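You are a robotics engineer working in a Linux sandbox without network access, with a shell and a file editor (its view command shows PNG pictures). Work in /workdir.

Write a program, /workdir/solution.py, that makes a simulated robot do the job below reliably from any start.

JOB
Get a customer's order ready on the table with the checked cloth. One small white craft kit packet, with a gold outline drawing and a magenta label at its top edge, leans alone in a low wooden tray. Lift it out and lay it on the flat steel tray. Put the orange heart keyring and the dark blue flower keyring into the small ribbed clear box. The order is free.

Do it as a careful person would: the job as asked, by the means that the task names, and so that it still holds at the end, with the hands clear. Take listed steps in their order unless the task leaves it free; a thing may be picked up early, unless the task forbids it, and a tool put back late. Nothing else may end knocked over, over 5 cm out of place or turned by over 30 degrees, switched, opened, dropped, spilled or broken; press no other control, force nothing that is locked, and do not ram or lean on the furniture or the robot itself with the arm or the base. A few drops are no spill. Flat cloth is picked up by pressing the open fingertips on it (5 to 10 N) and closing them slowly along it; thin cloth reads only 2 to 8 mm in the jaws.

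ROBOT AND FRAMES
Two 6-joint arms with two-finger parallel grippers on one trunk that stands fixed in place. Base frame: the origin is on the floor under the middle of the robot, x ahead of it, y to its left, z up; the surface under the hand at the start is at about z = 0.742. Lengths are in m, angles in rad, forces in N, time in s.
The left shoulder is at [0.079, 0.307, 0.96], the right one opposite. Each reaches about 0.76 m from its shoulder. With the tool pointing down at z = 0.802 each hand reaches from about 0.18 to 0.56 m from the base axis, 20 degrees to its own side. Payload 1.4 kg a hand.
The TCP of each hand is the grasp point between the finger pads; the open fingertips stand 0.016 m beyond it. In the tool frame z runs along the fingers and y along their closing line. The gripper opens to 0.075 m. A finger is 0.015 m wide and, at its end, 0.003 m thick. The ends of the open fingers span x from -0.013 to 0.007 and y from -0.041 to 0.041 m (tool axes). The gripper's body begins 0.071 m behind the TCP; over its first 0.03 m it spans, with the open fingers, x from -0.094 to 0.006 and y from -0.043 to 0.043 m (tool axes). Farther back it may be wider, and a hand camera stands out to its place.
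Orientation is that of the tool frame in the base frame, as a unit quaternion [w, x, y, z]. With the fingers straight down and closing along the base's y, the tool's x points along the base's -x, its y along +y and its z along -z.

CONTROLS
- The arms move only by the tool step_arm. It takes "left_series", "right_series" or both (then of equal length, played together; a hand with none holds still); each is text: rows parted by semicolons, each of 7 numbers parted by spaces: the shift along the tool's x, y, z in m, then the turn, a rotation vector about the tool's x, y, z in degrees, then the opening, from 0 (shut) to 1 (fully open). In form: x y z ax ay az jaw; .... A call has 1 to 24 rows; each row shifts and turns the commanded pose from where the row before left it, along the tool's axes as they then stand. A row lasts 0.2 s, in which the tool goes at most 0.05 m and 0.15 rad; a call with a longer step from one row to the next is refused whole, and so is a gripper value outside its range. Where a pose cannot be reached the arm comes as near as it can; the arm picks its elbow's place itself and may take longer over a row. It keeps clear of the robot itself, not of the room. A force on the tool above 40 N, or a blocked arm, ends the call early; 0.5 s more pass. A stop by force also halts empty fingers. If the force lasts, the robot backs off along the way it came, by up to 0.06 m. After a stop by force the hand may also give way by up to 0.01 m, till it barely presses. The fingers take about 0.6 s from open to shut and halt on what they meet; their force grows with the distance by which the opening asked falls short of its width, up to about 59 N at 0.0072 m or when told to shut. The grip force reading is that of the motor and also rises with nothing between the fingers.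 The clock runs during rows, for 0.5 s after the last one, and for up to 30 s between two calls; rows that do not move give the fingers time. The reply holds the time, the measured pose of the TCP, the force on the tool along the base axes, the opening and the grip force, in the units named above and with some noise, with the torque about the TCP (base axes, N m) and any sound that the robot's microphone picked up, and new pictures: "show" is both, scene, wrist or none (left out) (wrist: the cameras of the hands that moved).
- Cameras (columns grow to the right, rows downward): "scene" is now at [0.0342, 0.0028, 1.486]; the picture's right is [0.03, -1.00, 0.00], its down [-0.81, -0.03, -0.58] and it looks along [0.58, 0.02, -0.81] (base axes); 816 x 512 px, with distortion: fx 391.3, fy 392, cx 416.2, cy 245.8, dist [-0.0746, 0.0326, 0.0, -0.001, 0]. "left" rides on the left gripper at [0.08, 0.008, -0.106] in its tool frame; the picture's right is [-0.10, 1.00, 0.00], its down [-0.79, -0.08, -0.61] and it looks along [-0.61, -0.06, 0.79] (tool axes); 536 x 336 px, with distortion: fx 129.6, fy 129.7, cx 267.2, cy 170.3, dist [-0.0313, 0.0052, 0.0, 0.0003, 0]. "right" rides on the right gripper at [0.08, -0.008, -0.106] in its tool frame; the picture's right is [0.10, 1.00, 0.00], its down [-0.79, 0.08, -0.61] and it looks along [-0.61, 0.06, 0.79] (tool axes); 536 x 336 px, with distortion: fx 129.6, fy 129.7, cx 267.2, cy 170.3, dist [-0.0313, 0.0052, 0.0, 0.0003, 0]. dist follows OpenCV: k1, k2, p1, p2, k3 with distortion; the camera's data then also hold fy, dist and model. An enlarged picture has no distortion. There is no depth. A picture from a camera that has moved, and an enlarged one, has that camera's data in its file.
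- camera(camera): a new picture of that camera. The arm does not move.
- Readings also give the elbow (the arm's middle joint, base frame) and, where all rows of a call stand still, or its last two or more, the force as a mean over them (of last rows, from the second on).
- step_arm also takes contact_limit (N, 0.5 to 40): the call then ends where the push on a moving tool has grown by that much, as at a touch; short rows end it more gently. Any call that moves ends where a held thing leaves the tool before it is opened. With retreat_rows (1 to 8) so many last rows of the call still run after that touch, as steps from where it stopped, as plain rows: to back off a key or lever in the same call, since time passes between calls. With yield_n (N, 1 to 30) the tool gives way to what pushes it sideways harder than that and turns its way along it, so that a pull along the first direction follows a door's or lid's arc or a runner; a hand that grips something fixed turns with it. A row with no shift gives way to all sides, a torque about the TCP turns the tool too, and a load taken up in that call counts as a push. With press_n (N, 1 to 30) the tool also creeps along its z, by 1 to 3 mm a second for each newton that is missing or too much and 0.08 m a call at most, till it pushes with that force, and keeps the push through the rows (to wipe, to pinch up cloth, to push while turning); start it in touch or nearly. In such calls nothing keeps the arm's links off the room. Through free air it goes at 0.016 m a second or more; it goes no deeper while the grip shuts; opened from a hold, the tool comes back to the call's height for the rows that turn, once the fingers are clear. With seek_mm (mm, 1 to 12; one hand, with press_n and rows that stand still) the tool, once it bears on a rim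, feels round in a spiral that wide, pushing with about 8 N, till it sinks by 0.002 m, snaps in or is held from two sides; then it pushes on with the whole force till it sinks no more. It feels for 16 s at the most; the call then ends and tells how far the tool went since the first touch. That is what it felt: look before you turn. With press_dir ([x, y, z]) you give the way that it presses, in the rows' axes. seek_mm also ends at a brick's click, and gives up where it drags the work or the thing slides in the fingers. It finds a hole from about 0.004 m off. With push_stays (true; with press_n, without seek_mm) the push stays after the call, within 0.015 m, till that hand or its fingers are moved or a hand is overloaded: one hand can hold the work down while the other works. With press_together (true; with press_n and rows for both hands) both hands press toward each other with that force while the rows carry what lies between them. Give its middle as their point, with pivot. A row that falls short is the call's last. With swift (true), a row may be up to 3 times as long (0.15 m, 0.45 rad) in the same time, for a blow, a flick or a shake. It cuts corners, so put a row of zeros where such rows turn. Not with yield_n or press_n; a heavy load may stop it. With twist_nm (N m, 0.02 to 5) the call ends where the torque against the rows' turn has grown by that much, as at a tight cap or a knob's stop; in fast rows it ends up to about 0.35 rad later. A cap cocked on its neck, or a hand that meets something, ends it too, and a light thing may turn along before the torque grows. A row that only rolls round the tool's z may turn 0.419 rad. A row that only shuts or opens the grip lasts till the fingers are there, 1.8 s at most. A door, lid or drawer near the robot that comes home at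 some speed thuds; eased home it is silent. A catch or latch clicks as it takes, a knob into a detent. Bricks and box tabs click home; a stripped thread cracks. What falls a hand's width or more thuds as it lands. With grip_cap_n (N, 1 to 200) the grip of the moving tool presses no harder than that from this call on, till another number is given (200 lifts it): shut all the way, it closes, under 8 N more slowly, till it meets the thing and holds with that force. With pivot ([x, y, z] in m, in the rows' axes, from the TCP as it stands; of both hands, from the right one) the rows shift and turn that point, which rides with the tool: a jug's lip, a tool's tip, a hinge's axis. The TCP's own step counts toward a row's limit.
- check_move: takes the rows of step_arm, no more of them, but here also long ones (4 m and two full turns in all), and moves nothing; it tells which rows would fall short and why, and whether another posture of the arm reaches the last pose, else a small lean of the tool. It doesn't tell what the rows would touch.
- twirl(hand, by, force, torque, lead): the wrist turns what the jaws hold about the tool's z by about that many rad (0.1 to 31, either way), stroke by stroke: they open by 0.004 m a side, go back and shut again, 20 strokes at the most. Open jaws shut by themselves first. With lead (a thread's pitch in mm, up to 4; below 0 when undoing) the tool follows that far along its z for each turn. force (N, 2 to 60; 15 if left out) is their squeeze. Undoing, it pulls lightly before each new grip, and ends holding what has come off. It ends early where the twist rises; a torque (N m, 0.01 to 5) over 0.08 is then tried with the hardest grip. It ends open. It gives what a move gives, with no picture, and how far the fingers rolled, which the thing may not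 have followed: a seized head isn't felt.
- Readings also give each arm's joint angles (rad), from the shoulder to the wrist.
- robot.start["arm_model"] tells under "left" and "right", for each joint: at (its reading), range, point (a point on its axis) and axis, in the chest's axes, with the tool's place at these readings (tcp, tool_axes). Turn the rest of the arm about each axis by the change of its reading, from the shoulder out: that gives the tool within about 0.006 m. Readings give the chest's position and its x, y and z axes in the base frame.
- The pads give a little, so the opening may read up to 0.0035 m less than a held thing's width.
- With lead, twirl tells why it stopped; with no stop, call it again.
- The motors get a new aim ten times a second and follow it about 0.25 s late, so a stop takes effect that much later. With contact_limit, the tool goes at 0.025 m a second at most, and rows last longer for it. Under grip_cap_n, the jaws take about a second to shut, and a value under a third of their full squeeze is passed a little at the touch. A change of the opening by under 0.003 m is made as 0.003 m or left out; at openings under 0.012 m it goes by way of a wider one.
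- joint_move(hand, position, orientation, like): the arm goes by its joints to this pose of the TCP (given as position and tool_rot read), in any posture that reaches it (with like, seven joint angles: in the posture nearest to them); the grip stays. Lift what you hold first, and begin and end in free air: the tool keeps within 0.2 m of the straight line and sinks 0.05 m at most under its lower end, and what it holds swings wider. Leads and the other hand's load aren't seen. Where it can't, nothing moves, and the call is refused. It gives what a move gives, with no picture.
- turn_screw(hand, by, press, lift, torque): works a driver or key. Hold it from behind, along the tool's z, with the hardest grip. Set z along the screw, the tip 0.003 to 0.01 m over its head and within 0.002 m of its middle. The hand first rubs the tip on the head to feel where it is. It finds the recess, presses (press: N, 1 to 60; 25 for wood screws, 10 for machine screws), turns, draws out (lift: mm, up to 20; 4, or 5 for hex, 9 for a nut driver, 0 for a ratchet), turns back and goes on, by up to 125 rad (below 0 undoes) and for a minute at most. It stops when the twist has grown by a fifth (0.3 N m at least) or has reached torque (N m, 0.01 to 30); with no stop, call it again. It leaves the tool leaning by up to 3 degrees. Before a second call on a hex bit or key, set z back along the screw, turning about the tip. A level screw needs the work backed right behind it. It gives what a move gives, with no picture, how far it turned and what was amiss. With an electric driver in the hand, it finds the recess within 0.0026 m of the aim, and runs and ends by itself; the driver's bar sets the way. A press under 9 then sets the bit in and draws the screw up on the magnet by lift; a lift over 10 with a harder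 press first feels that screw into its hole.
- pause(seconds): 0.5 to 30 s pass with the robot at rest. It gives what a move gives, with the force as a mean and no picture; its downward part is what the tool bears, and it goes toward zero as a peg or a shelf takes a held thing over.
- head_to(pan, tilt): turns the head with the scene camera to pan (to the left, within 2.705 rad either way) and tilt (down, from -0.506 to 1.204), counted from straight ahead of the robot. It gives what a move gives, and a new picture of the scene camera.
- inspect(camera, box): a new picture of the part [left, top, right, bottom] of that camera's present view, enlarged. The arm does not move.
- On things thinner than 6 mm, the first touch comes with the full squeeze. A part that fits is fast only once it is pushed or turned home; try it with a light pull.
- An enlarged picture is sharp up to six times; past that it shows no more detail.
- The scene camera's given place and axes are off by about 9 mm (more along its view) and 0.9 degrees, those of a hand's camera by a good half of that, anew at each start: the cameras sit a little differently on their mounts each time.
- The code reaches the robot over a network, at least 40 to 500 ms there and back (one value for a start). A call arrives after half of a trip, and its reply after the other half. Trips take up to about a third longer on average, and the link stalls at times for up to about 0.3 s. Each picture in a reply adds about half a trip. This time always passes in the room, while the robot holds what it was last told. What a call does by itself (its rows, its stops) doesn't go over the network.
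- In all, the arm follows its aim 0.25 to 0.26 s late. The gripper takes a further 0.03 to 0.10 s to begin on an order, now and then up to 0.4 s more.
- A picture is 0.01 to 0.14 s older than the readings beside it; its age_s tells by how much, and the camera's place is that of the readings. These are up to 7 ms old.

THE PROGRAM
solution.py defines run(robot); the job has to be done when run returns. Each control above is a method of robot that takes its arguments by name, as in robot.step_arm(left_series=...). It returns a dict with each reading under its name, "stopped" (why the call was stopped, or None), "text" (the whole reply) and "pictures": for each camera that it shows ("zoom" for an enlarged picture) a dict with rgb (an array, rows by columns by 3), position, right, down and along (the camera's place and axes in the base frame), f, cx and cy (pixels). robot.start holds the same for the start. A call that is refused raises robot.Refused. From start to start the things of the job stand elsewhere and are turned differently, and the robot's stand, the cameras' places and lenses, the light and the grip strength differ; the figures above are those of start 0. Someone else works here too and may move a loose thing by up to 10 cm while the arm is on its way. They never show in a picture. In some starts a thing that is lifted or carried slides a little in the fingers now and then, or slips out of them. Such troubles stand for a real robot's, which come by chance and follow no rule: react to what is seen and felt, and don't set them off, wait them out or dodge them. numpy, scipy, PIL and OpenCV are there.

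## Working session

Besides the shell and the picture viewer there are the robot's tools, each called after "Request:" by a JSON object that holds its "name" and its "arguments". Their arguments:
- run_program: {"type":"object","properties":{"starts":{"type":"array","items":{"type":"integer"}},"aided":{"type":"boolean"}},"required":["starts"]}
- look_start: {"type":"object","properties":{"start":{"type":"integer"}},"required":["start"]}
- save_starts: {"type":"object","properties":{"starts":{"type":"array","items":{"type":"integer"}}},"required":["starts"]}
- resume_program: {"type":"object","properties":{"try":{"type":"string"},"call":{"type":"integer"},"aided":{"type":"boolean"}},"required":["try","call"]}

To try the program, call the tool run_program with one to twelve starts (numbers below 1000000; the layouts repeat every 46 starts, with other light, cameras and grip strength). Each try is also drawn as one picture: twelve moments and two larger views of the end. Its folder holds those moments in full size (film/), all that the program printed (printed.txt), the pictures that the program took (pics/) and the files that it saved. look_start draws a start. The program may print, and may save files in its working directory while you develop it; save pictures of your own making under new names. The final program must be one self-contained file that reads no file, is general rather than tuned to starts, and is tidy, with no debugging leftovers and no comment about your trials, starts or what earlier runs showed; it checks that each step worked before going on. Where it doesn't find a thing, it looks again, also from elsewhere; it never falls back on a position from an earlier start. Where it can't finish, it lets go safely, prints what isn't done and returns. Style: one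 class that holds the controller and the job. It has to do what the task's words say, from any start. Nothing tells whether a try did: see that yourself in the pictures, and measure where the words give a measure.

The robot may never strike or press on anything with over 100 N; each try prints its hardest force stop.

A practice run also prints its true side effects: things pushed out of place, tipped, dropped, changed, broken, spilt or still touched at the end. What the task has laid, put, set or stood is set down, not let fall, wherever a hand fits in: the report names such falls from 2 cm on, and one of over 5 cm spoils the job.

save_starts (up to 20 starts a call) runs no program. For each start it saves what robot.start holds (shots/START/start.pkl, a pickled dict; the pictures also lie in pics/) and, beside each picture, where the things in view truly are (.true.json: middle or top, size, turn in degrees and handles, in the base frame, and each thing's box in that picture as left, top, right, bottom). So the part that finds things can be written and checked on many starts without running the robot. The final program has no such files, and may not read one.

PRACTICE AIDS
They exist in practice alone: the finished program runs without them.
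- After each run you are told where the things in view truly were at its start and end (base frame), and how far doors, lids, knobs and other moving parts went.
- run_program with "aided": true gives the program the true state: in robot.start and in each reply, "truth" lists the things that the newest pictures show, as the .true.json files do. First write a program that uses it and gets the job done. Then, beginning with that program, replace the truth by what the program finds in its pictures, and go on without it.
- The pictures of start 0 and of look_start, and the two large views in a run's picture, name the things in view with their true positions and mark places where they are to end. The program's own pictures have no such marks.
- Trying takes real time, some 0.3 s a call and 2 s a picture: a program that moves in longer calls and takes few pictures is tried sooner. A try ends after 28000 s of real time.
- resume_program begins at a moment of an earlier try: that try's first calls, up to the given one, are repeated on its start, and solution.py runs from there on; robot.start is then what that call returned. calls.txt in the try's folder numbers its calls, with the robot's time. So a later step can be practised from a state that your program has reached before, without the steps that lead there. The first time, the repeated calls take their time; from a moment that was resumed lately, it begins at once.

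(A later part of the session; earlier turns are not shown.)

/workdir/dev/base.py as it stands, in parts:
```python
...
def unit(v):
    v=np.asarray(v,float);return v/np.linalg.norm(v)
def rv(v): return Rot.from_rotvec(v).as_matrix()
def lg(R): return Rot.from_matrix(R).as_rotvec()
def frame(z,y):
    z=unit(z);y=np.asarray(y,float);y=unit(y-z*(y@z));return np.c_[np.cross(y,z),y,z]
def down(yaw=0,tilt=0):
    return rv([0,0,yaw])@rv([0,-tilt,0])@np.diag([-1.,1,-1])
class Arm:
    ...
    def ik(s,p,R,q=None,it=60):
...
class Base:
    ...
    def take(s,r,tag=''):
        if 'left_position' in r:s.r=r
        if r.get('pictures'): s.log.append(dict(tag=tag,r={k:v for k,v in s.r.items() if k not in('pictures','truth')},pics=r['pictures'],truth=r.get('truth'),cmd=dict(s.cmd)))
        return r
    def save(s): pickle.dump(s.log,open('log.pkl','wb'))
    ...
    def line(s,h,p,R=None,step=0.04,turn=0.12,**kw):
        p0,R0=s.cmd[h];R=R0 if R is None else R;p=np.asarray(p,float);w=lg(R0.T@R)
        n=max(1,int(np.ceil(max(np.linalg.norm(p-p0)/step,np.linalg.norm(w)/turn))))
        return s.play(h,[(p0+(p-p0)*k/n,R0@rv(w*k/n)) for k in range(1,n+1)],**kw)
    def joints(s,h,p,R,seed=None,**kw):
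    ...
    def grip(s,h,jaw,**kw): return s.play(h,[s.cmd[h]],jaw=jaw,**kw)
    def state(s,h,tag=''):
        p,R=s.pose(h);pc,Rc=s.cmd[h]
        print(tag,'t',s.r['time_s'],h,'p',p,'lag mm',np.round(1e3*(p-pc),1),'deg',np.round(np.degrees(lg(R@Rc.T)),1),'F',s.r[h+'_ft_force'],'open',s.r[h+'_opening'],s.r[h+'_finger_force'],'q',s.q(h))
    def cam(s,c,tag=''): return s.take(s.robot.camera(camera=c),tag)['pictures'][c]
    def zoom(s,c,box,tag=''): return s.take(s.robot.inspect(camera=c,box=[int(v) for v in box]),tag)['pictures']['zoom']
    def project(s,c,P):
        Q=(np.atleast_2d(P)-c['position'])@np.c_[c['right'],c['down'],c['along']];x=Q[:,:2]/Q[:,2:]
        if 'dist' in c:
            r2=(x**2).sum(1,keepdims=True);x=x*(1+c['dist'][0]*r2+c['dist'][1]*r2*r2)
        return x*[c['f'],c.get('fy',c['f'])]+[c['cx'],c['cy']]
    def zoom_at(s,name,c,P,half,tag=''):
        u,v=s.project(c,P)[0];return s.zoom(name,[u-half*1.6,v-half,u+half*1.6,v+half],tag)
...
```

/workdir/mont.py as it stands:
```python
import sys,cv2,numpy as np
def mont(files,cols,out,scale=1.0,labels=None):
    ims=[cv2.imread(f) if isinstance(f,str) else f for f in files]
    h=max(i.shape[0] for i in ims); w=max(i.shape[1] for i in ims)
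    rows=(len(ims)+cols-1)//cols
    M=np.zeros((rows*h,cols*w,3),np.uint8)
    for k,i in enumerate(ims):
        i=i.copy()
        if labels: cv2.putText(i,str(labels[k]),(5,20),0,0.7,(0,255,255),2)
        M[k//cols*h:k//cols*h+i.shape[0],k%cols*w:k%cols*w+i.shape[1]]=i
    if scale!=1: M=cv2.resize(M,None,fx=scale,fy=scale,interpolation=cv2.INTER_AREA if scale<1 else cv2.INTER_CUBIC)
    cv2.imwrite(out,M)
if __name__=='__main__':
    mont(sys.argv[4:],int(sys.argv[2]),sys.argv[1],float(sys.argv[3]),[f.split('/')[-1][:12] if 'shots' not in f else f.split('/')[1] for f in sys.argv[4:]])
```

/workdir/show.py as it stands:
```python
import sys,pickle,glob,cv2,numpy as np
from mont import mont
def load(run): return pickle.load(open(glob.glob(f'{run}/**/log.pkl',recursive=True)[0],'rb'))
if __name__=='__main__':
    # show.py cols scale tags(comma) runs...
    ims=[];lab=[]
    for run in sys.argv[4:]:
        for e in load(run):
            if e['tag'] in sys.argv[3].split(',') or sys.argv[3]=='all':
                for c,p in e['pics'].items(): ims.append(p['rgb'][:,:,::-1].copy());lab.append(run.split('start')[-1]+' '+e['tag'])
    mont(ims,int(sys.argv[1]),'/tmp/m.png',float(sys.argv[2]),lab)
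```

View /tmp/m2.png

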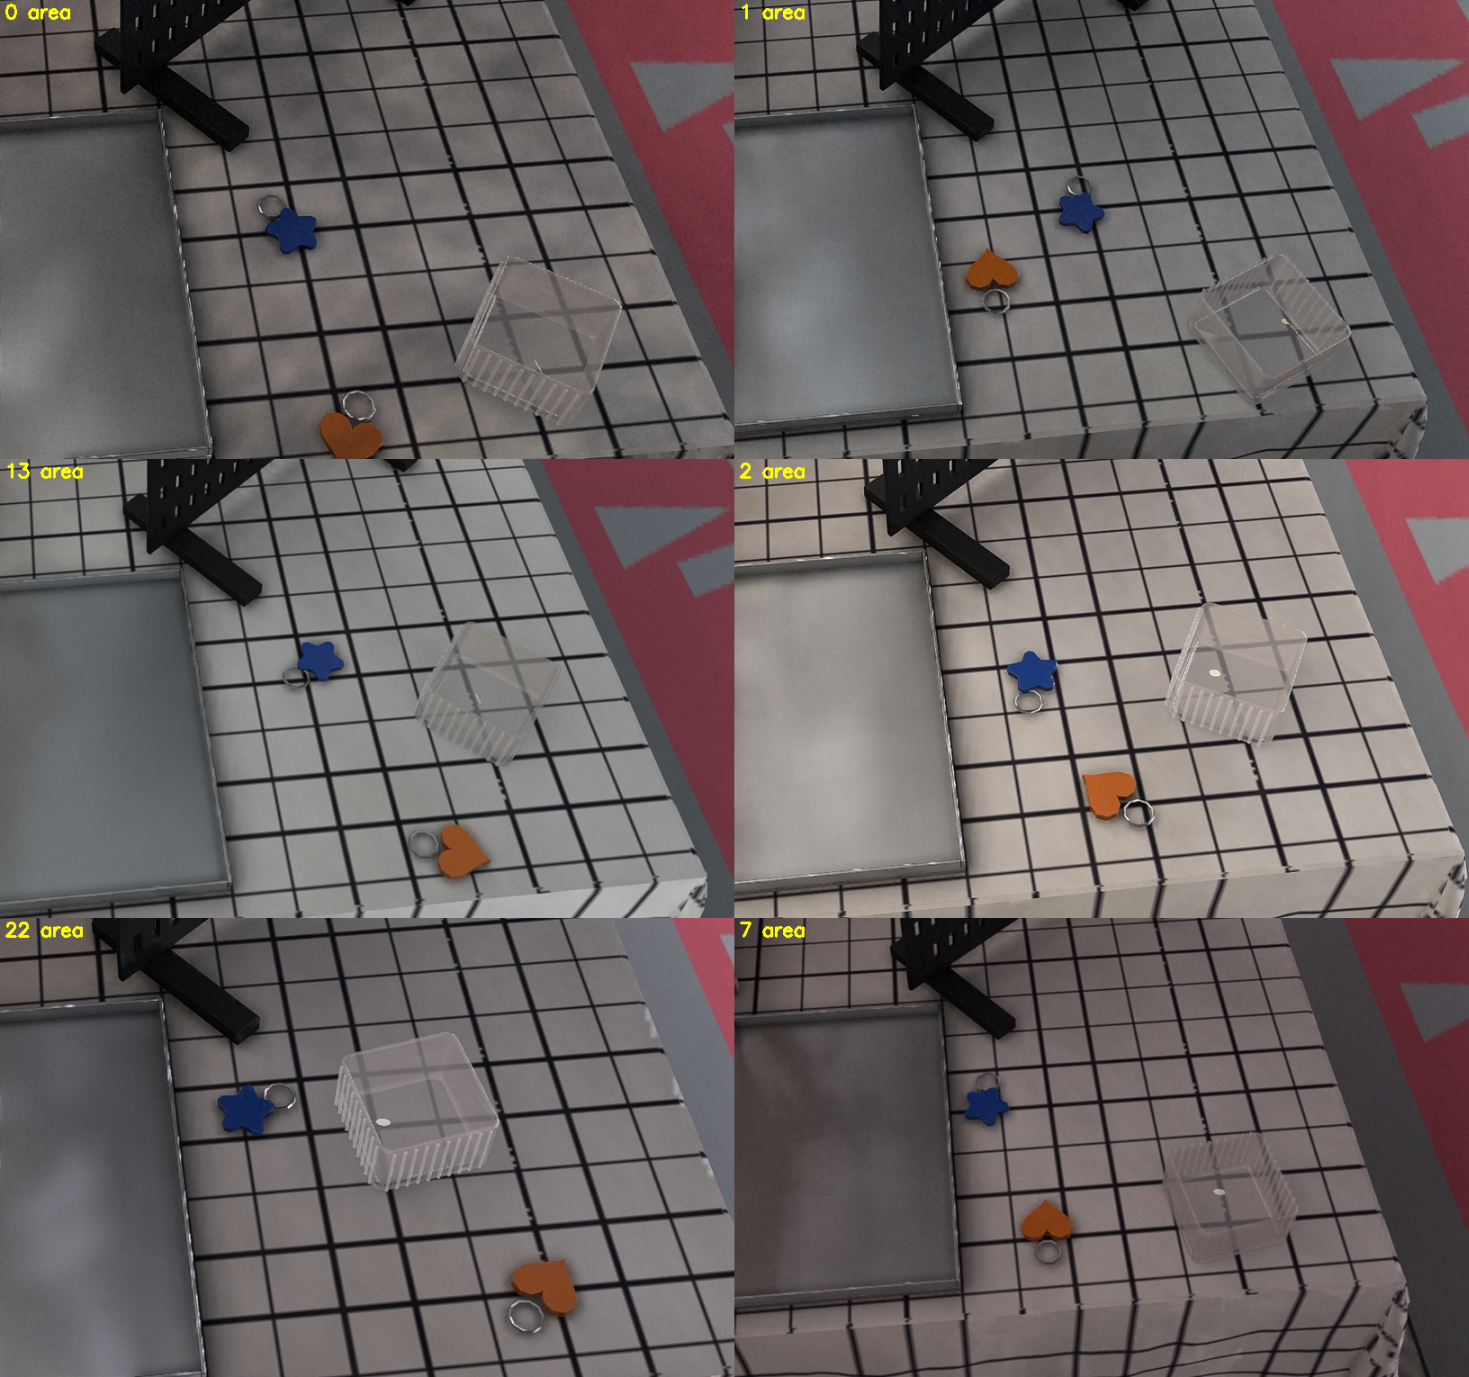

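View /tmp/m.png

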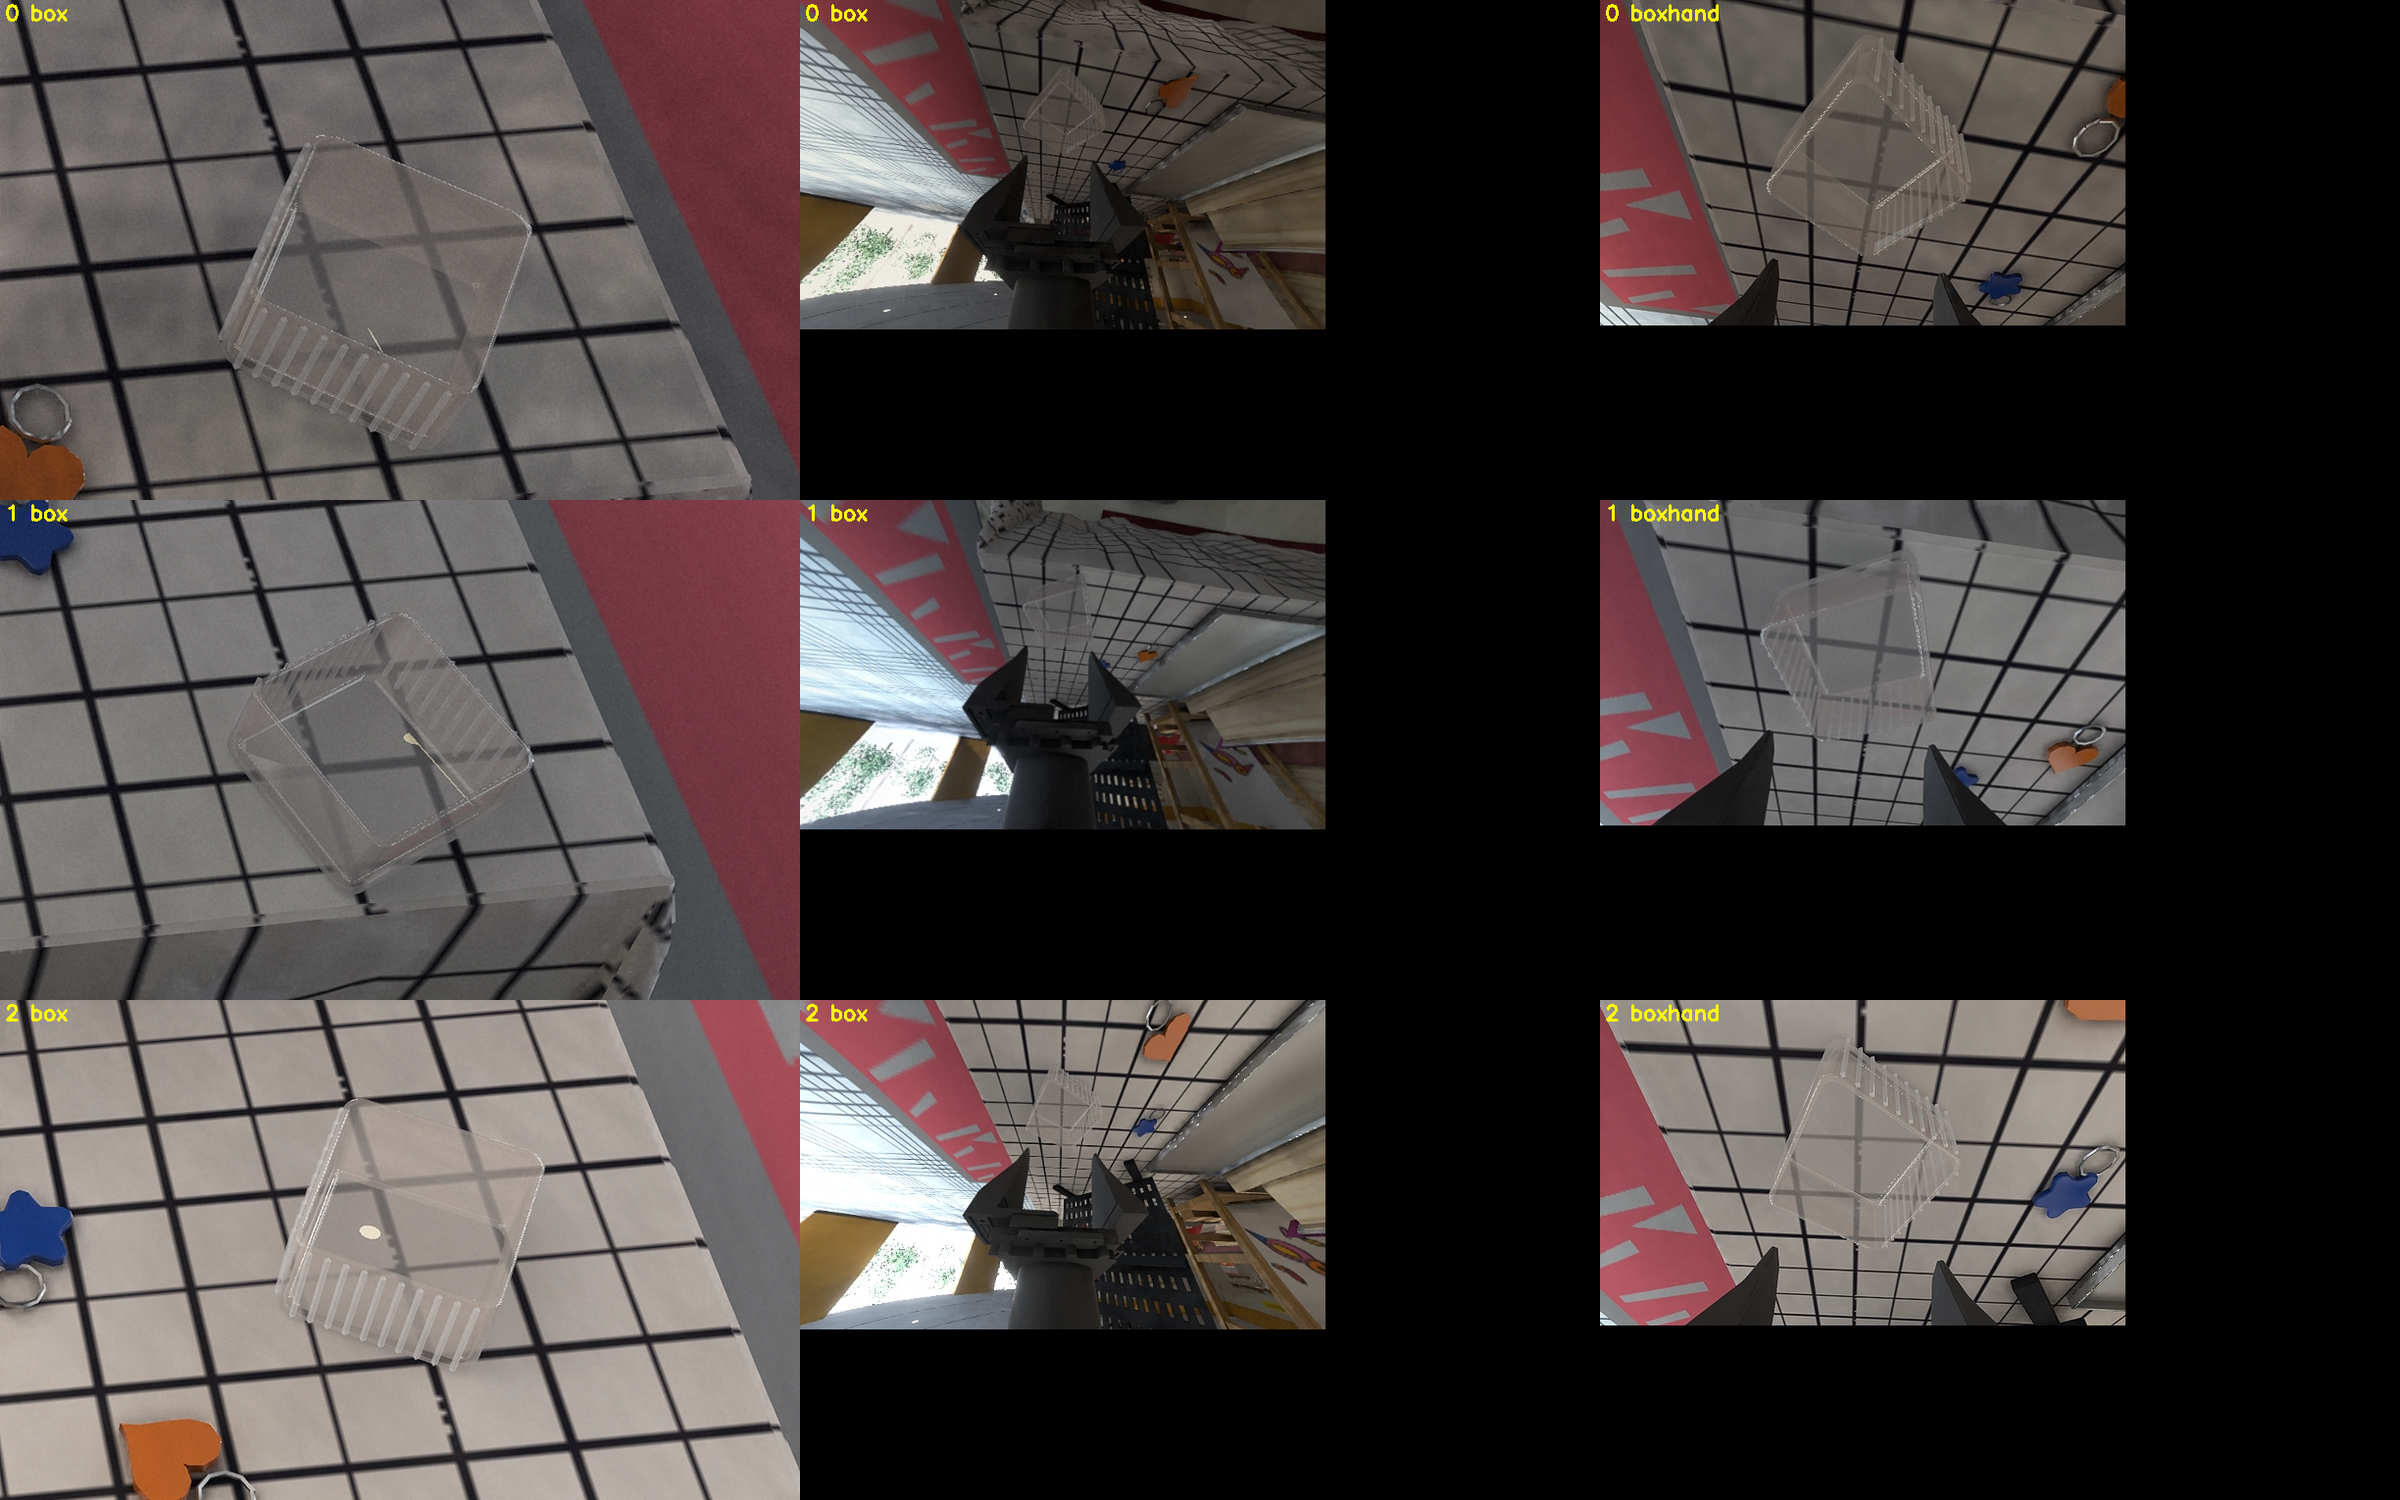

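```bash
cd /workdir; python3 show.py 3 1 "heart keyring,flower keyring,over" runs/004_start{0,1,22}
```

```text
(no output)
```

View /tmp/m.png

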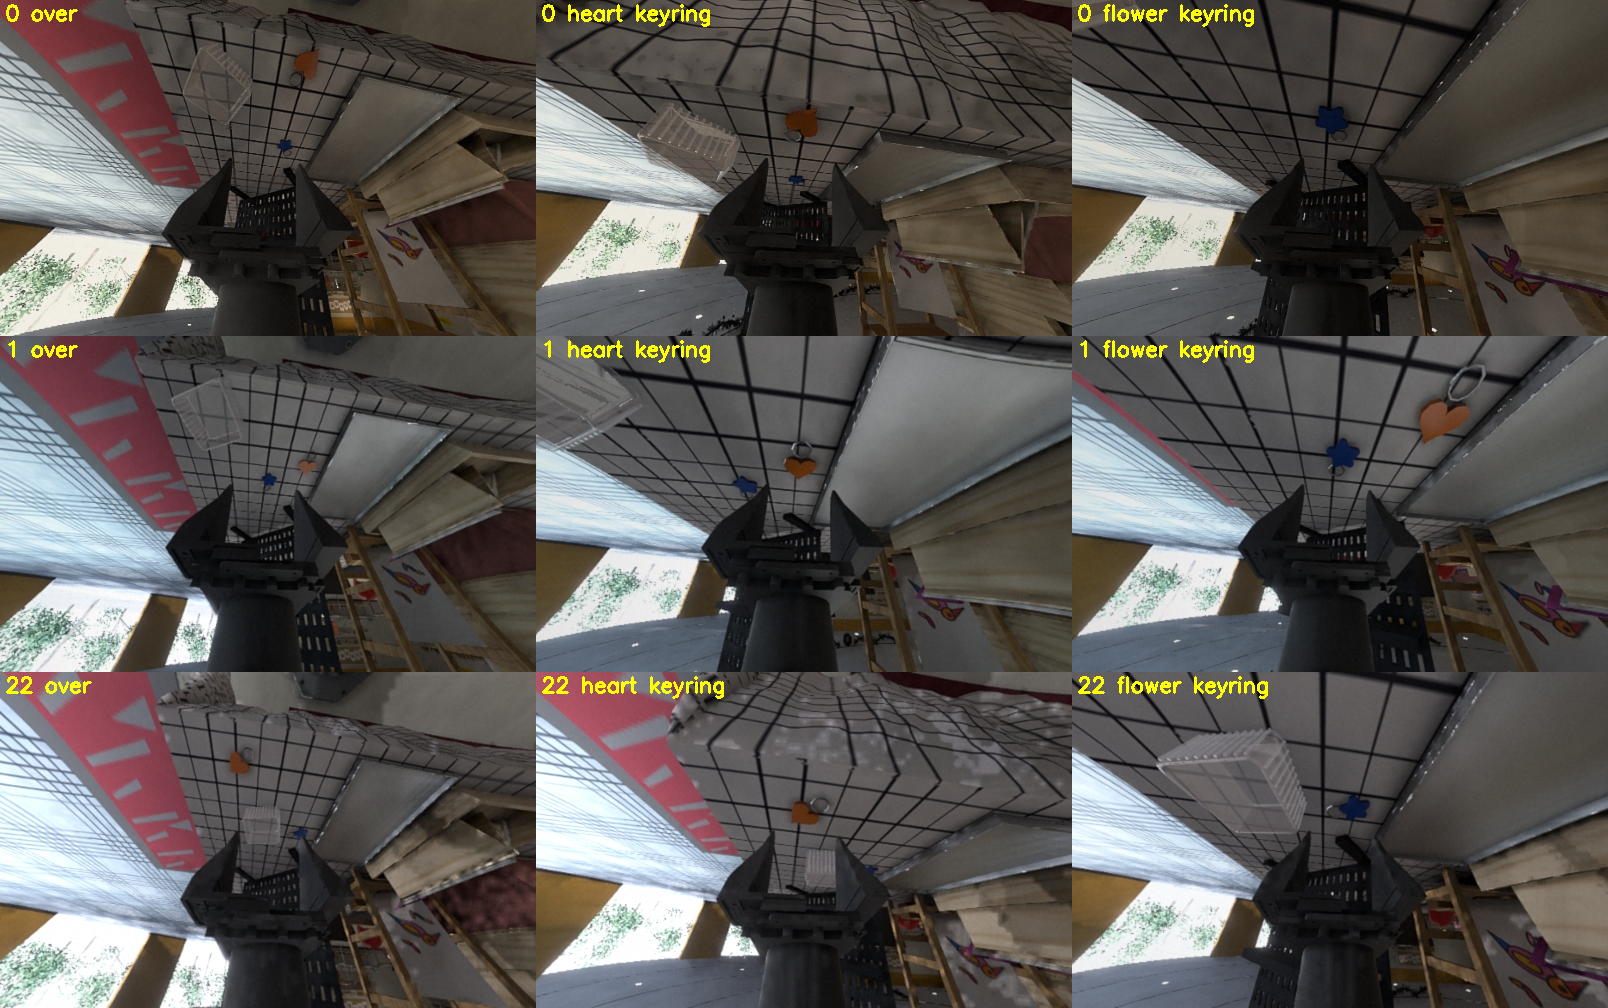

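```bash
cd /workdir; cat > g3.py <<'E'
import sys;sys.path.insert(0,'dev')
from base import *
from show import load
from mont import mont
def ortho(c,x0,x1,y0,y1,z=0.742,px=0.001):
    X,Y=np.meshgrid(np.arange(x1,x0,-px),np.arange(y1,y0,-px),indexing='ij')
    uv=Base.project(None,c,np.c_[X.ravel(),Y.ravel(),np.full(X.size,z)]).astype(np.float32).reshape(*X.shape,2)
    return cv2.remap(c['rgb'],uv,None,cv2.INTER_CUBIC)
ims=[]
for r in ('runs/004_start2',):
    L=load(r)
    for e in L:
        if e['tag'] in('head','area','over','flower keyring'):
            c=list(e['pics'].values())[0]
            ims.append(ortho(c,0.3,0.85,-0.45,0.25 )[:,:,::-1])
mont(ims,2,'/tmp/m.png',1)
E
python3 g3.py
```

```text
(no output)
```

View /tmp/m.png

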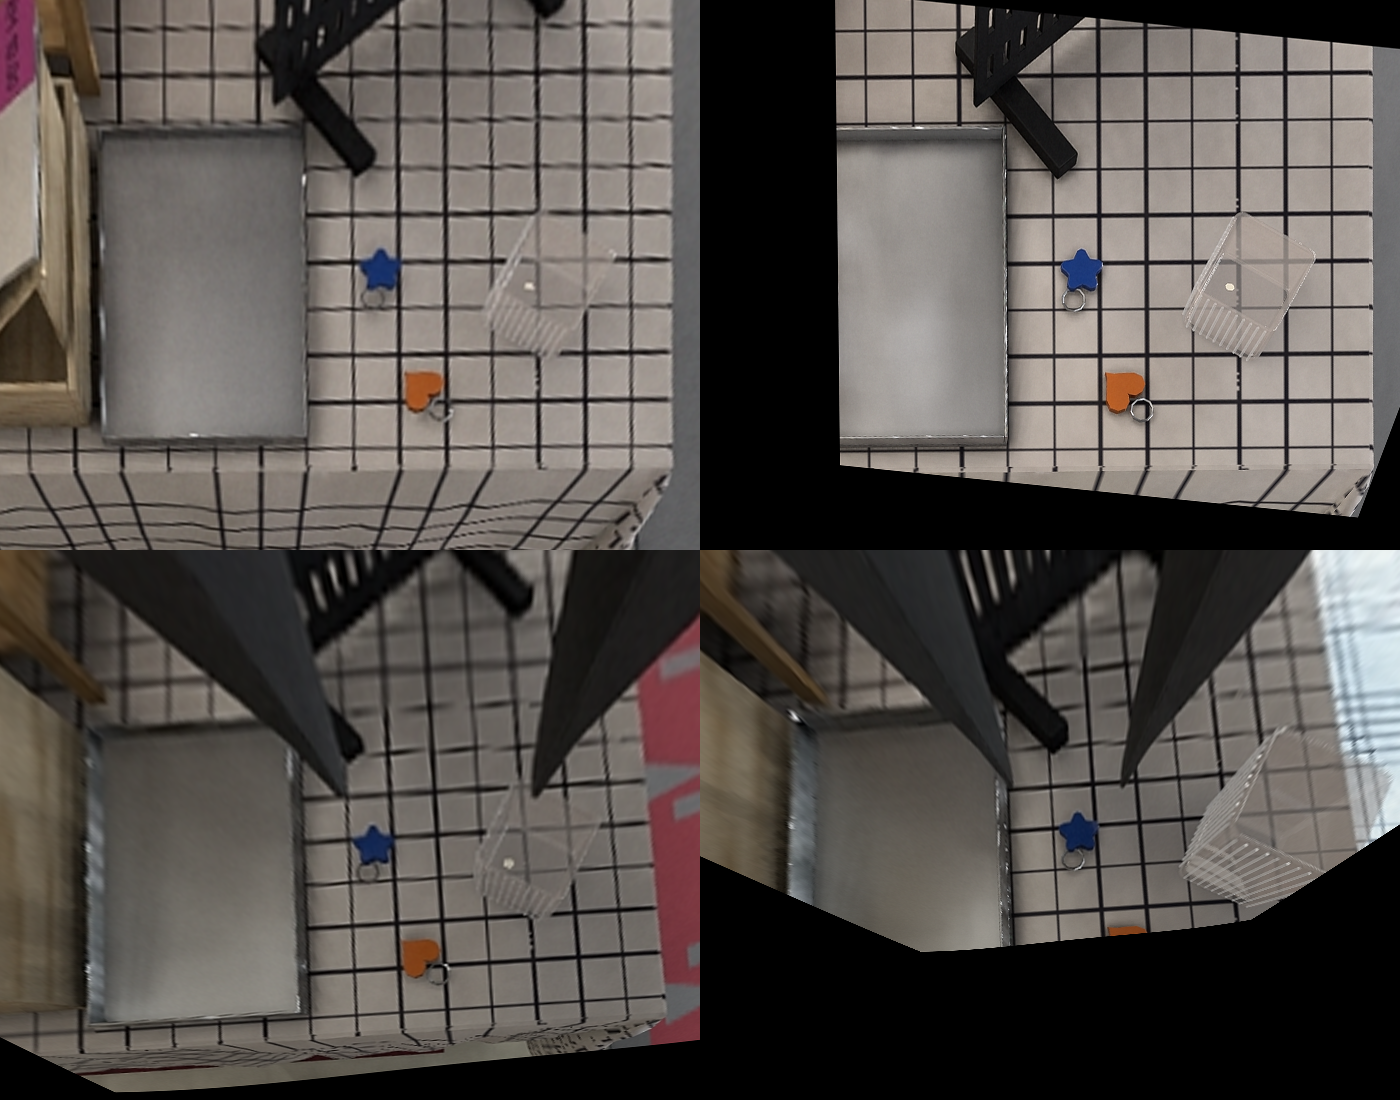

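```bash
cd /workdir; cat > dev/vis.py <<'E'
from scipy.optimize import least_squares
from scipy import ndimage as ndi
ZT=0.742
class View:
    def __init__(s,c):
        s.rgb=c['rgb'];s.p=np.array(c['position'],float)
        s.R=Rot.from_matrix(np.c_[c['right'],c['down'],c['along']]).as_matrix()
        s.K=np.array([[c['f'],0,c['cx']],[0,c.get('fy',c['f']),c['cy']],[0,0,1.]]);s.dist=np.array(c.get('dist',np.zeros(5)),float)
    def moved(s,p,R):
        import copy
        v=copy.copy(s);v.p=np.array(p,float);v.R=R;return v
    def project(s,P):
        Q=(np.asarray(P,float)-s.p)@s.R;z=np.maximum(Q[...,2],1e-4);x=Q[...,0]/z;y=Q[...,1]/z
        r2=np.minimum(x*x+y*y,9);k1,k2,p1,p2,_=s.dist;g=1+k1*r2+k2*r2*r2
        u=x*g+2*p1*x*y+p2*(r2+2*x*x);v=y*g+p1*(r2+2*y*y)+2*p2*x*y
        return np.stack([u*s.K[0,0]+s.K[0,2],v*s.K[1,1]+s.K[1,2]],-1)
    def rays(s,uv):
        x=cv2.undistortPoints(np.asarray(uv,float).reshape(-1,1,2),s.K,s.dist)[:,0]
        return np.c_[x,np.ones(len(x))]@s.R.T
    def hit(s,uv,z):
        d=s.rays(uv);return s.p+d*((z-s.p[2])/d[:,2:])
    def sample(s,P,img=None):
        uv=np.clip(s.project(P),-1e4,1e4).astype(np.float32);img=s.rgb if img is None else img
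        h,w=img.shape[:2];ok=(uv[...,0]>1)&(uv[...,0]<w-2)&(uv[...,1]>1)&(uv[...,1]<h-2)
        return cv2.remap(img,uv,None,cv2.INTER_LINEAR,borderMode=cv2.BORDER_REPLICATE),ok
def plane(c,hx,hy,z,px=0.001,yaw=0.):
    a,b=np.meshgrid(np.arange(hx,-hx-px/2,-px),np.arange(hy,-hy-px/2,-px),indexing='ij')
    cs,sn=np.cos(yaw),np.sin(yaw)
    return np.stack([c[0]+cs*a-sn*b,c[1]+sn*a+cs*b,np.full(a.shape,z)],-1)
def strokes(v,c,hx,hy,mask=None):
    """dark thin lines of the cloth -> list of (family, world points)"""
    P=plane(c,hx,hy,ZT);im,ok=v.sample(P)
    if mask is not None: ok&=v.sample(P,mask)[0]==0
    im=im.astype(np.float32);g=im.mean(2)
    sm=cv2.GaussianBlur(im,(0,0),4);sat=(sm.max(2)-sm.min(2))/(sm.max(2)+5)
    ok=cv2.erode((ok&(sat<0.3)).astype(np.uint8),np.ones((9,9),np.uint8))>0
    out=[]
    for fam in(0,1):
        G,Q,O=(g,P,ok) if fam==0 else (g.T,P.transpose(1,0,2),ok.T)
        a=ndi.gaussian_filter(G,(1.0,2.0));b=ndi.gaussian_filter(G,(1.8,2.0))
        up,dn=np.roll(a,7,0),np.roll(a,-7,0);side=np.minimum(up,dn)
        m=(b<np.roll(b,1,0))&(b<=np.roll(b,-1,0))&(a<0.8*side)&(side>0.7*np.maximum(up,dn))&(side>18)&O
        m[:8]=m[-8:]=False
        n,lab=cv2.connectedComponents(m.astype(np.uint8))
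        i,j=np.nonzero(m);l=lab[i,j]
        d=0.5*(b[i-1,j]-b[i+1,j])/(b[i-1,j]-2*b[i,j]+b[i+1,j]+1e-9)
        pts=Q[i,j]+d[:,None]*(Q[1,0]-Q[0,0])
        for k in np.nonzero(np.bincount(l)>=18)[0]:
            q=pts[l==k];q=q[np.argsort(q[:,1-fam])][2:-2]
            for part in np.array_split(q,max(1,len(q)//30)):
                t,u=part[:,1-fam],part[:,fam];f=np.polyfit(t-t.mean(),u,1)
                if abs(f[0])<0.4 and np.std(u-np.polyval(f,t-t.mean()))<0.0006:
                    e=part[[0,-1]].copy();e[:,fam]=np.polyval(f,t[[0,-1]]-t.mean());out.append((fam,e))
    return np.array([o[0] for o in out]),np.array([o[1] for o in out])
def on_table(d,p): return p+d*((ZT-p[2])/np.minimum(d[...,2:],-1e-6))
def level(v,fam,E):
    d=E-v.p;N=np.cross(d[:,0],d[:,1]);N/=np.linalg.norm(N,axis=1)[:,None]
    w=np.linalg.norm(np.cross(*(d/np.linalg.norm(d,axis=2,keepdims=True)).transpose(1,0,2)),axis=1);w/=np.median(w)
    k=np.arange(len(fam));x=np.zeros(3)
    for sc in(0.06,0.02,0.008):
        x=least_squares(lambda x:np.r_[np.sqrt(w)*(N@rv(x).T)[k,1-fam],0.02*x],x,loss='cauchy',f_scale=sc).x
    return x,np.abs((N@rv(x).T)[k,1-fam])<0.03
def wrap(a,p): return (a+p/2)%p-p/2
E
cat > g4.py <<'E'
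exec(open('dev/base.py').read()+open('dev/vis.py').read())
from show import load
import glob,time
for r in sorted(glob.glob('runs/004_*')):
    L=load(r);e=[e for e in L if e['tag']=='area'][0];v=View(e['pics']['zoom'])
    T={t['name']:t for t in L[0]['truth'] if t['centre'][2]<0.9};c=np.array(T['bun tray']['centre'])+[0.05,-0.2,0]
    t0=time.time();fam,E=strokes(v,c,0.22,0.22)
    x,good=level(v,fam,E);d=(E-v.p)@rv(x).T;k=np.arange(len(fam))
    u=on_table(d,v.p)[k,:,fam]
    ps=np.arange(0.04,0.055,0.0001);S=[np.array([np.exp(2j*np.pi*u[good&(fam==f)]/p).mean() for p in ps]) for f in(0,1)]
    pit=np.array([ps[np.abs(s).argmax()] for s in S]);ph=np.array([np.angle(s[np.abs(s).argmax()]) for s in S])*pit/2/np.pi
    def res(y):
        u=on_table((E-v.p)@rv(y[:3]).T,v.p)[k,:,fam];return (wrap(u-y[5:][fam][:,None],y[3:5][fam][:,None])*1e3).ravel()
    s=least_squares(res,np.r_[x,pit,ph],loss='cauchy',f_scale=0.5,x_scale=[1,1,1,.05,.05,.5,.5])
    print(r,len(fam),good.sum(),np.degrees(x),np.degrees(s.x[:3]),s.x[3:5]*1e3,wrap(s.x[5:]-c[:2],s.x[3:5])*1e3,np.median(np.abs(s.fun)),time.time()-t0)
E
python3 g4.py
```

```text
runs/004_start0 163 161 [-0.4378 -1.067  -0.1627] [-0.4888 -1.1491 -0.1793] [45.6923 45.5908] [-16.7198   6.5114] 0.2390913729430899 0.09510135650634766
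runs/004_start1 176 173 [-0.1917 -0.1374 -0.2127] [-0.3368  0.0115 -0.2907] [45.9088 45.8097] [-21.7746   8.0171] 0.24928907956103807 0.08332967758178711
runs/004_start13 174 173 [-0.2328 -1.1701 -0.0759] [-0.2879 -1.18   -0.092 ] [45.5772 45.5002] [-10.1786   5.3336] 0.24698384081053848 0.07454156875610352
runs/004_start2 155 152 [ 0.1198  0.5469 -0.4551] [ 0.1486  0.5506 -0.444 ] [46.0857 46.0348] [21.534  -0.7189] 0.23275451495444188 0.07114052772521973
runs/004_start22 131 128 [ 0.4198 -0.1966  0.1975] [ 0.3309 -0.0419  0.1401] [44.8926 44.8697] [18.2251  8.01  ] 0.2754142506536453 0.06857037544250488
runs/004_start7 161 154 [-0.3423  1.2881  0.0946] [-0.4122  1.4561  0.0552] [45.9762 46.0195] [-18.6967   4.5981] 0.24556976326849805 0.06990385055541992
```

```bash
cd /workdir; cat >> dev/vis.py <<'E'
PITCH=0.0456
def register(v,c,hx,hy,phase=None,pivot=None,mask=None):
    """-> corrected view, phase, quality"""
    v0=v;pivot=v.p if pivot is None else pivot
    for it in range(2):
        fam,E=strokes(v,c,hx,hy,mask)
        if len(fam)<8 or min((fam==0).sum(),(fam==1).sum())<3: return None
        x,good=level(v,fam,E);fam,E=fam[good],E[good];k=np.arange(len(fam))
        if min((fam==0).sum(),(fam==1).sum())<3: return None
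        d=(E-v.p)@rv(x).T;R=rv(x)@v.R;p=pivot+R@v0.R.T@(v0.p-pivot) if it==0 else v.p.copy()
        w=1/np.maximum(np.linalg.norm(E-v.p,axis=2)**2/(v.p[2]-ZT),0.15);w/=w.max()
        hs=p[2]+np.arange(-0.03,0.0301,0.0005)
        S=np.array([[(w*np.exp(2j*np.pi*on_table(d,np.r_[p[:2],h])[k,:,fam]/PITCH))[fam==f].sum() for f in(0,1)] for h in hs])
        b=np.abs(S).sum(1).argmax();p[2]=hs[b];ph=np.angle(S[b])*PITCH/2/np.pi
        if phase is None: phase=ph
        p[:2]-=wrap(ph-phase,PITCH)
        def res(y): return (w*wrap(on_table(d@rv(y[:3]).T,p+y[3:])[k,:,fam]-phase[fam][:,None],PITCH)*1e3).ravel()
        s=least_squares(res,np.zeros(6),loss='cauchy',f_scale=0.4,x_scale=[1,1,1,.2,.2,.2])
        v=v.moved(p+s.x[3:],rv(s.x[:3])@R)
    err=np.abs(s.fun/w.ravel());return v,phase,(len(fam),round(float((err<1.5).mean()),2),round(float(np.median(err)),2))
E
cat > g4.py <<'E'
exec(open('dev/base.py').read()+open('dev/vis.py').read())
from show import load
import glob,time
def tool(r,h):
    w,x,y,z=r[h+'_tool_rot'];return np.array(r[h+'_position']),Rot.from_quat([x,y,z,w]).as_matrix()
def blob(v,kind):
    im=v.rgb.astype(float)+3;r,g,b=im.transpose(2,0,1)
    m=((b>1.6*r)&(b>1.35*g)) if kind=='f' else ((r>1.45*g)&(g>1.35*b))
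    return m
for r in sorted(glob.glob('runs/004_*')):
    L=load(r);e=[e for e in L if e['tag']=='area'][0];v=View(e['pics']['zoom'])
    T={t['name']:t for t in L[0]['truth'] if t['centre'][2]<0.9};c=np.array(T['bun tray']['centre'])+[0.05,-0.2,0]
    v2,ph,q=register(v,c,0.22,0.22)
    print(r,'scene dp',(v2.p-v.p)*1e3,np.degrees(lg(v2.R@v.R.T)),q,'phase',1e3*wrap(ph-c[:2],PITCH))
    for e in L:
        if 'right' in e['pics']:
            v=View(e['pics']['right']);p,R=tool(e['r'],'right');t0=time.time()
            o=register(v,p,0.16,0.16,ph,p)
            if o is None: print('   ',e['tag'],'fail');continue
            v2=o[0];dR=v2.R@v.R.T;pt=v2.p+dR@(p-v.p)
            print('   %-15s'%e['tag'],'dp',np.round((pt-p)*1e3,1),'rot',np.round(np.degrees(lg(dR)),1),o[2],'%.2f'%(time.time()-t0))
E
python3 g4.py
```

```text
runs/004_start0 scene dp [0.8095 1.0461 0.2258] [-0.5159 -1.0603 -0.1998] (157, 0.97, 0.25) phase [-17.4406   7.1406]
   over            dp [-3.3  5.7 -0.2] rot [-1.2 -5.2  2.9] (73, 1.0, 0.26) 0.09
   box             dp [-2.5  3.8  1.7] rot [-2.4 -4.5  2.8] (55, 0.98, 0.27) 0.09
   heart keyring   dp [-1.8  8.6  4.3] rot [-0.9 -5.   2.4] (37, 0.97, 0.23) 0.08
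   flower keyring  dp [-4.2  9.5  3.7] rot [-1.4 -4.9  2.6] (58, 0.97, 0.23) 0.08
runs/004_start1 scene dp [ 3.7211  3.4511 -2.9209] [-0.3793  0.1368 -0.327 ] (169, 0.96, 0.23) phase [-22.4228  11.5657]
   over            dp [-4.3 11.6 11.2] rot [-0.3 -1.9  0.8] (70, 0.97, 0.24) 0.09
   box             dp [-4.8 10.5 12.7] rot [-0.5 -1.4  0.8] (47, 0.98, 0.2) 0.08
   heart keyring   dp [-6.6 11.1 12.3] rot [-0.3 -1.7  0.8] (48, 1.0, 0.31) 0.08
   flower keyring  dp [-7.2 11.6 12.9] rot [-0.5 -1.5  0.8] (71, 0.99, 0.24) 0.08
runs/004_start13 scene dp [1.6697 1.4511 2.3134] [-0.3151 -1.0379 -0.1109] (152, 0.98, 0.25) phase [-9.6656  5.9563]
   over            dp [15.7  2.4 -1.9] rot [-0.9 -1.5 -3.8] (72, 0.96, 0.3) 0.08
   box             dp [14.8  4.7 -0.7] rot [-0.8 -1.  -3.9] (66, 1.0, 0.29) 0.08
   heart keyring   dp [17.   1.9  1.1] rot [-0.2 -1.2 -4.1] (51, 0.98, 0.26) 0.07
   flower keyring  dp [15.5  2.5  0.1] rot [-0.5 -1.3 -4.2] (52, 0.99, 0.27) 0.08
runs/004_start2 scene dp [ 1.1138 -0.7132 -6.6376] [ 0.1516  0.6058 -0.4549] (150, 0.95, 0.25) phase [16.1628 -0.0801]
   over            dp [-11.2  -2.6   5.6] rot [-0.2 -2.4 -3.5] (73, 0.97, 0.22) 0.08
   box             dp [-12.4  -1.5   6.3] rot [-0.3 -2.2 -3.5] (66, 0.99, 0.26) 0.08
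   heart keyring   dp [-11.8  -2.8   7.8] rot [ 0.5 -2.4 -3.6] (46, 0.98, 0.21) 0.08
   flower keyring  dp [-13.4  -3.    6.6] rot [ 0.4 -2.6 -3.5] (45, 1.0, 0.3) 0.09
runs/004_start22 scene dp [ 2.7214  2.1663 12.3082] [ 0.3061 -0.003   0.1219] (130, 0.97, 0.27) phase [-16.6175   7.523 ]
   over            dp [-9.  -3.5  3.9] rot [-2.5  0.5  1. ] (75, 0.99, 0.25) 0.08
   box             dp [-10.8  -0.2   3. ] rot [-2.4  0.8  0.9] (65, 1.0, 0.28) 0.08
   heart keyring   dp [-9.  -1.3  2.5] rot [-2.5  1.   0.5] (54, 0.96, 0.24) 0.08
   flower keyring  dp [-10.5  -4.4   0.8] rot [-2.8  0.5  0.5] (31, 1.0, 0.22) 0.07
runs/004_start7 scene dp [ 0.9029  0.57   -7.6009] [-0.3732  1.3561  0.0749] (163, 0.98, 0.25) phase [-21.4188   6.6642]
   over            dp [-4.5  1.2  6.8] rot [ 1.1 -0.2  2.6] (74, 0.96, 0.25) 0.09
   box             dp [-5.1  2.6  7.6] rot [ 1.1 -0.3  2.8] (59, 0.97, 0.26) 0.08
   heart keyring   dp [-5.7 -2.3  5.8] rot [0.1 0.2 2.8] (48, 0.95, 0.25) 0.08
   flower keyring  dp [-6.5 -1.1  4.5] rot [0.2 0.2 3. ] (54, 0.99, 0.24) 0.08
```

```bash
cd /workdir
cat >> dev/base.py <<'E'
_LOG=[]
def print(*a):
    with open('log.txt','a') as f: f.write(' '.join(str(x) for x in a)+'\n')
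E
cat > dev/exp2.py <<'E'
def run(robot):
    s=Base(robot)
    c=s.take(robot.head_to(pan=0,tilt=1.0),'head')['pictures']['scene']
    P=np.array([0.36,-0.06,1.02]);view=unit(P-c['position'])
    z=unit(np.cross(view,np.cross([0.35,1,0],view)))
    for nm,R in(('side',frame(z,np.cross(z,np.cross(view,z))*1.0)),('flat',frame(z,np.cross(z,view)))):
        best=None
        for sg in(1,-1):
            RR=R@np.diag([sg,sg,1.]);q,e=s.arm['right'].ik(P,RR,s.q('right'),200)
            if best is None or e<best[0]-1e-3:best=(e,q,RR)
        print(nm,best)
        s.joints('right',P,best[2],seed=best[1]);s.state('right')
        s.zoom_at('scene',c,P-0.07*z,75,nm)
        if nm=='flat':
            s.grip('right',0);s.zoom_at('scene',c,P-0.07*z,75,nm);s.grip('right',1)
    s.joints('right',[0.42,-0.1,0.93],down(0,0))
    s.line('right',[0.42,-0.02,0.81],down(0,0));s.state('right')
    c=s.cam('right','tips');s.zoom('right',[267-50,170-35,267+50,170+28],'tipz')
    s.line('right',[0.42,-0.02,0.86])
    s.line('right',[0.45,-0.21,0.86]);s.line('right',[0.45,-0.21,0.785]);s.cam('right','hover')
    for k in range(16):
        s.line('right',s.cmd['right'][0]-[0,0,0.003]);s.state('right')
    s.cam('right','touch');s.zoom('right',[267-50,170-35,267+50,170+28],'tipz')
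    s.line('right',[0.45,-0.21,0.785]);s.state('right')
    s.line('right',[0.45,-0.21,0.735],contact_limit=5);s.state('right')
    s.grip('right',1);s.state('right')
    s.line('right',s.cmd['right'][0]+[0,0,0.03]);s.state('right')
    s.save()
E
cat dev/base.py dev/vis.py dev/exp2.py > solution.py
```

```text
(no output)
```

Request:
{"name": "run_program", "arguments": {"starts": [0]}}

```text
start 0: the program ran to its end; ended at 41 s after 38 calls; force stops 0; side effects: none; picture: runs/005_start0/film.png
truly, at the start (base frame, m): bird small batik kit middle [0.529, 0.217, 0.827], turned 180.0 degrees; bun tray middle [0.5, 0.0, 0.751], turned 180.0 degrees; heart keyring middle [0.361, -0.199, 0.745], turned -116.0 degrees; ribbed clear box middle [0.405, -0.338, 0.767], turned -125.0 degrees; flower keyring middle [0.538, -0.186, 0.745], turned -65.0 degrees; wooden small kit tray middle [0.51, 0.22, 0.82], turned 180.0 degrees; heart keyring middle [0.688, -0.136, 0.949], turned -141.0 degrees; wooden big kit tray middle [0.685, 0.515, 1.03], turned 180.0 degrees; star keyring middle [0.689, -0.138, 1.169], turned -141.0 degrees; fish large batik kit middle [0.685, 0.477, 1.106], turned 180.0 degrees; butterfly large batik kit middle [0.685, 0.486, 1.104], turned 180.0 degrees; flower large batik kit middle [0.685, 0.469, 1.111], turned 180.0 degrees; turtle large batik kit middle [0.685, 0.46, 1.119], turned 180.0 degrees; star keyring middle [0.735, -0.194, 0.949], turned -141.0 degrees; pegboard stand middle [0.756, -0.205, 1.06], turned 129.0 degrees
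truly, at the end (base frame, m): bird small batik kit middle [0.529, 0.217, 0.827], turned 180.0 degrees; bun tray middle [0.5, 0.0, 0.751], turned 180.0 degrees; heart keyring middle [0.361, -0.199, 0.745], turned -116.0 degrees; ribbed clear box middle [0.405, -0.338, 0.767], turned -125.0 degrees; flower keyring middle [0.538, -0.186, 0.745], turned -65.0 degrees; heart keyring middle [0.688, -0.136, 0.949], turned -141.0 degrees; star keyring middle [0.735, -0.194, 0.949], turned -141.0 degrees; wooden small kit tray middle [0.51, 0.22, 0.82], turned 180.0 degrees; flower keyring middle [0.778, -0.25, 0.949], turned -141.0 degrees; wooden big kit tray middle [0.685, 0.515, 1.03], turned 180.0 degrees; pegboard stand middle [0.756, -0.205, 1.06], turned 129.0 degrees; fish large batik kit middle [0.685, 0.477, 1.106], turned 180.0 degrees; butterfly large batik kit middle [0.685, 0.486, 1.104], turned 180.0 degrees; flower large batik kit middle [0.685, 0.469, 1.111], turned 180.0 degrees; turtle large batik kit middle [0.685, 0.46, 1.119], turned 180.0 degrees
```

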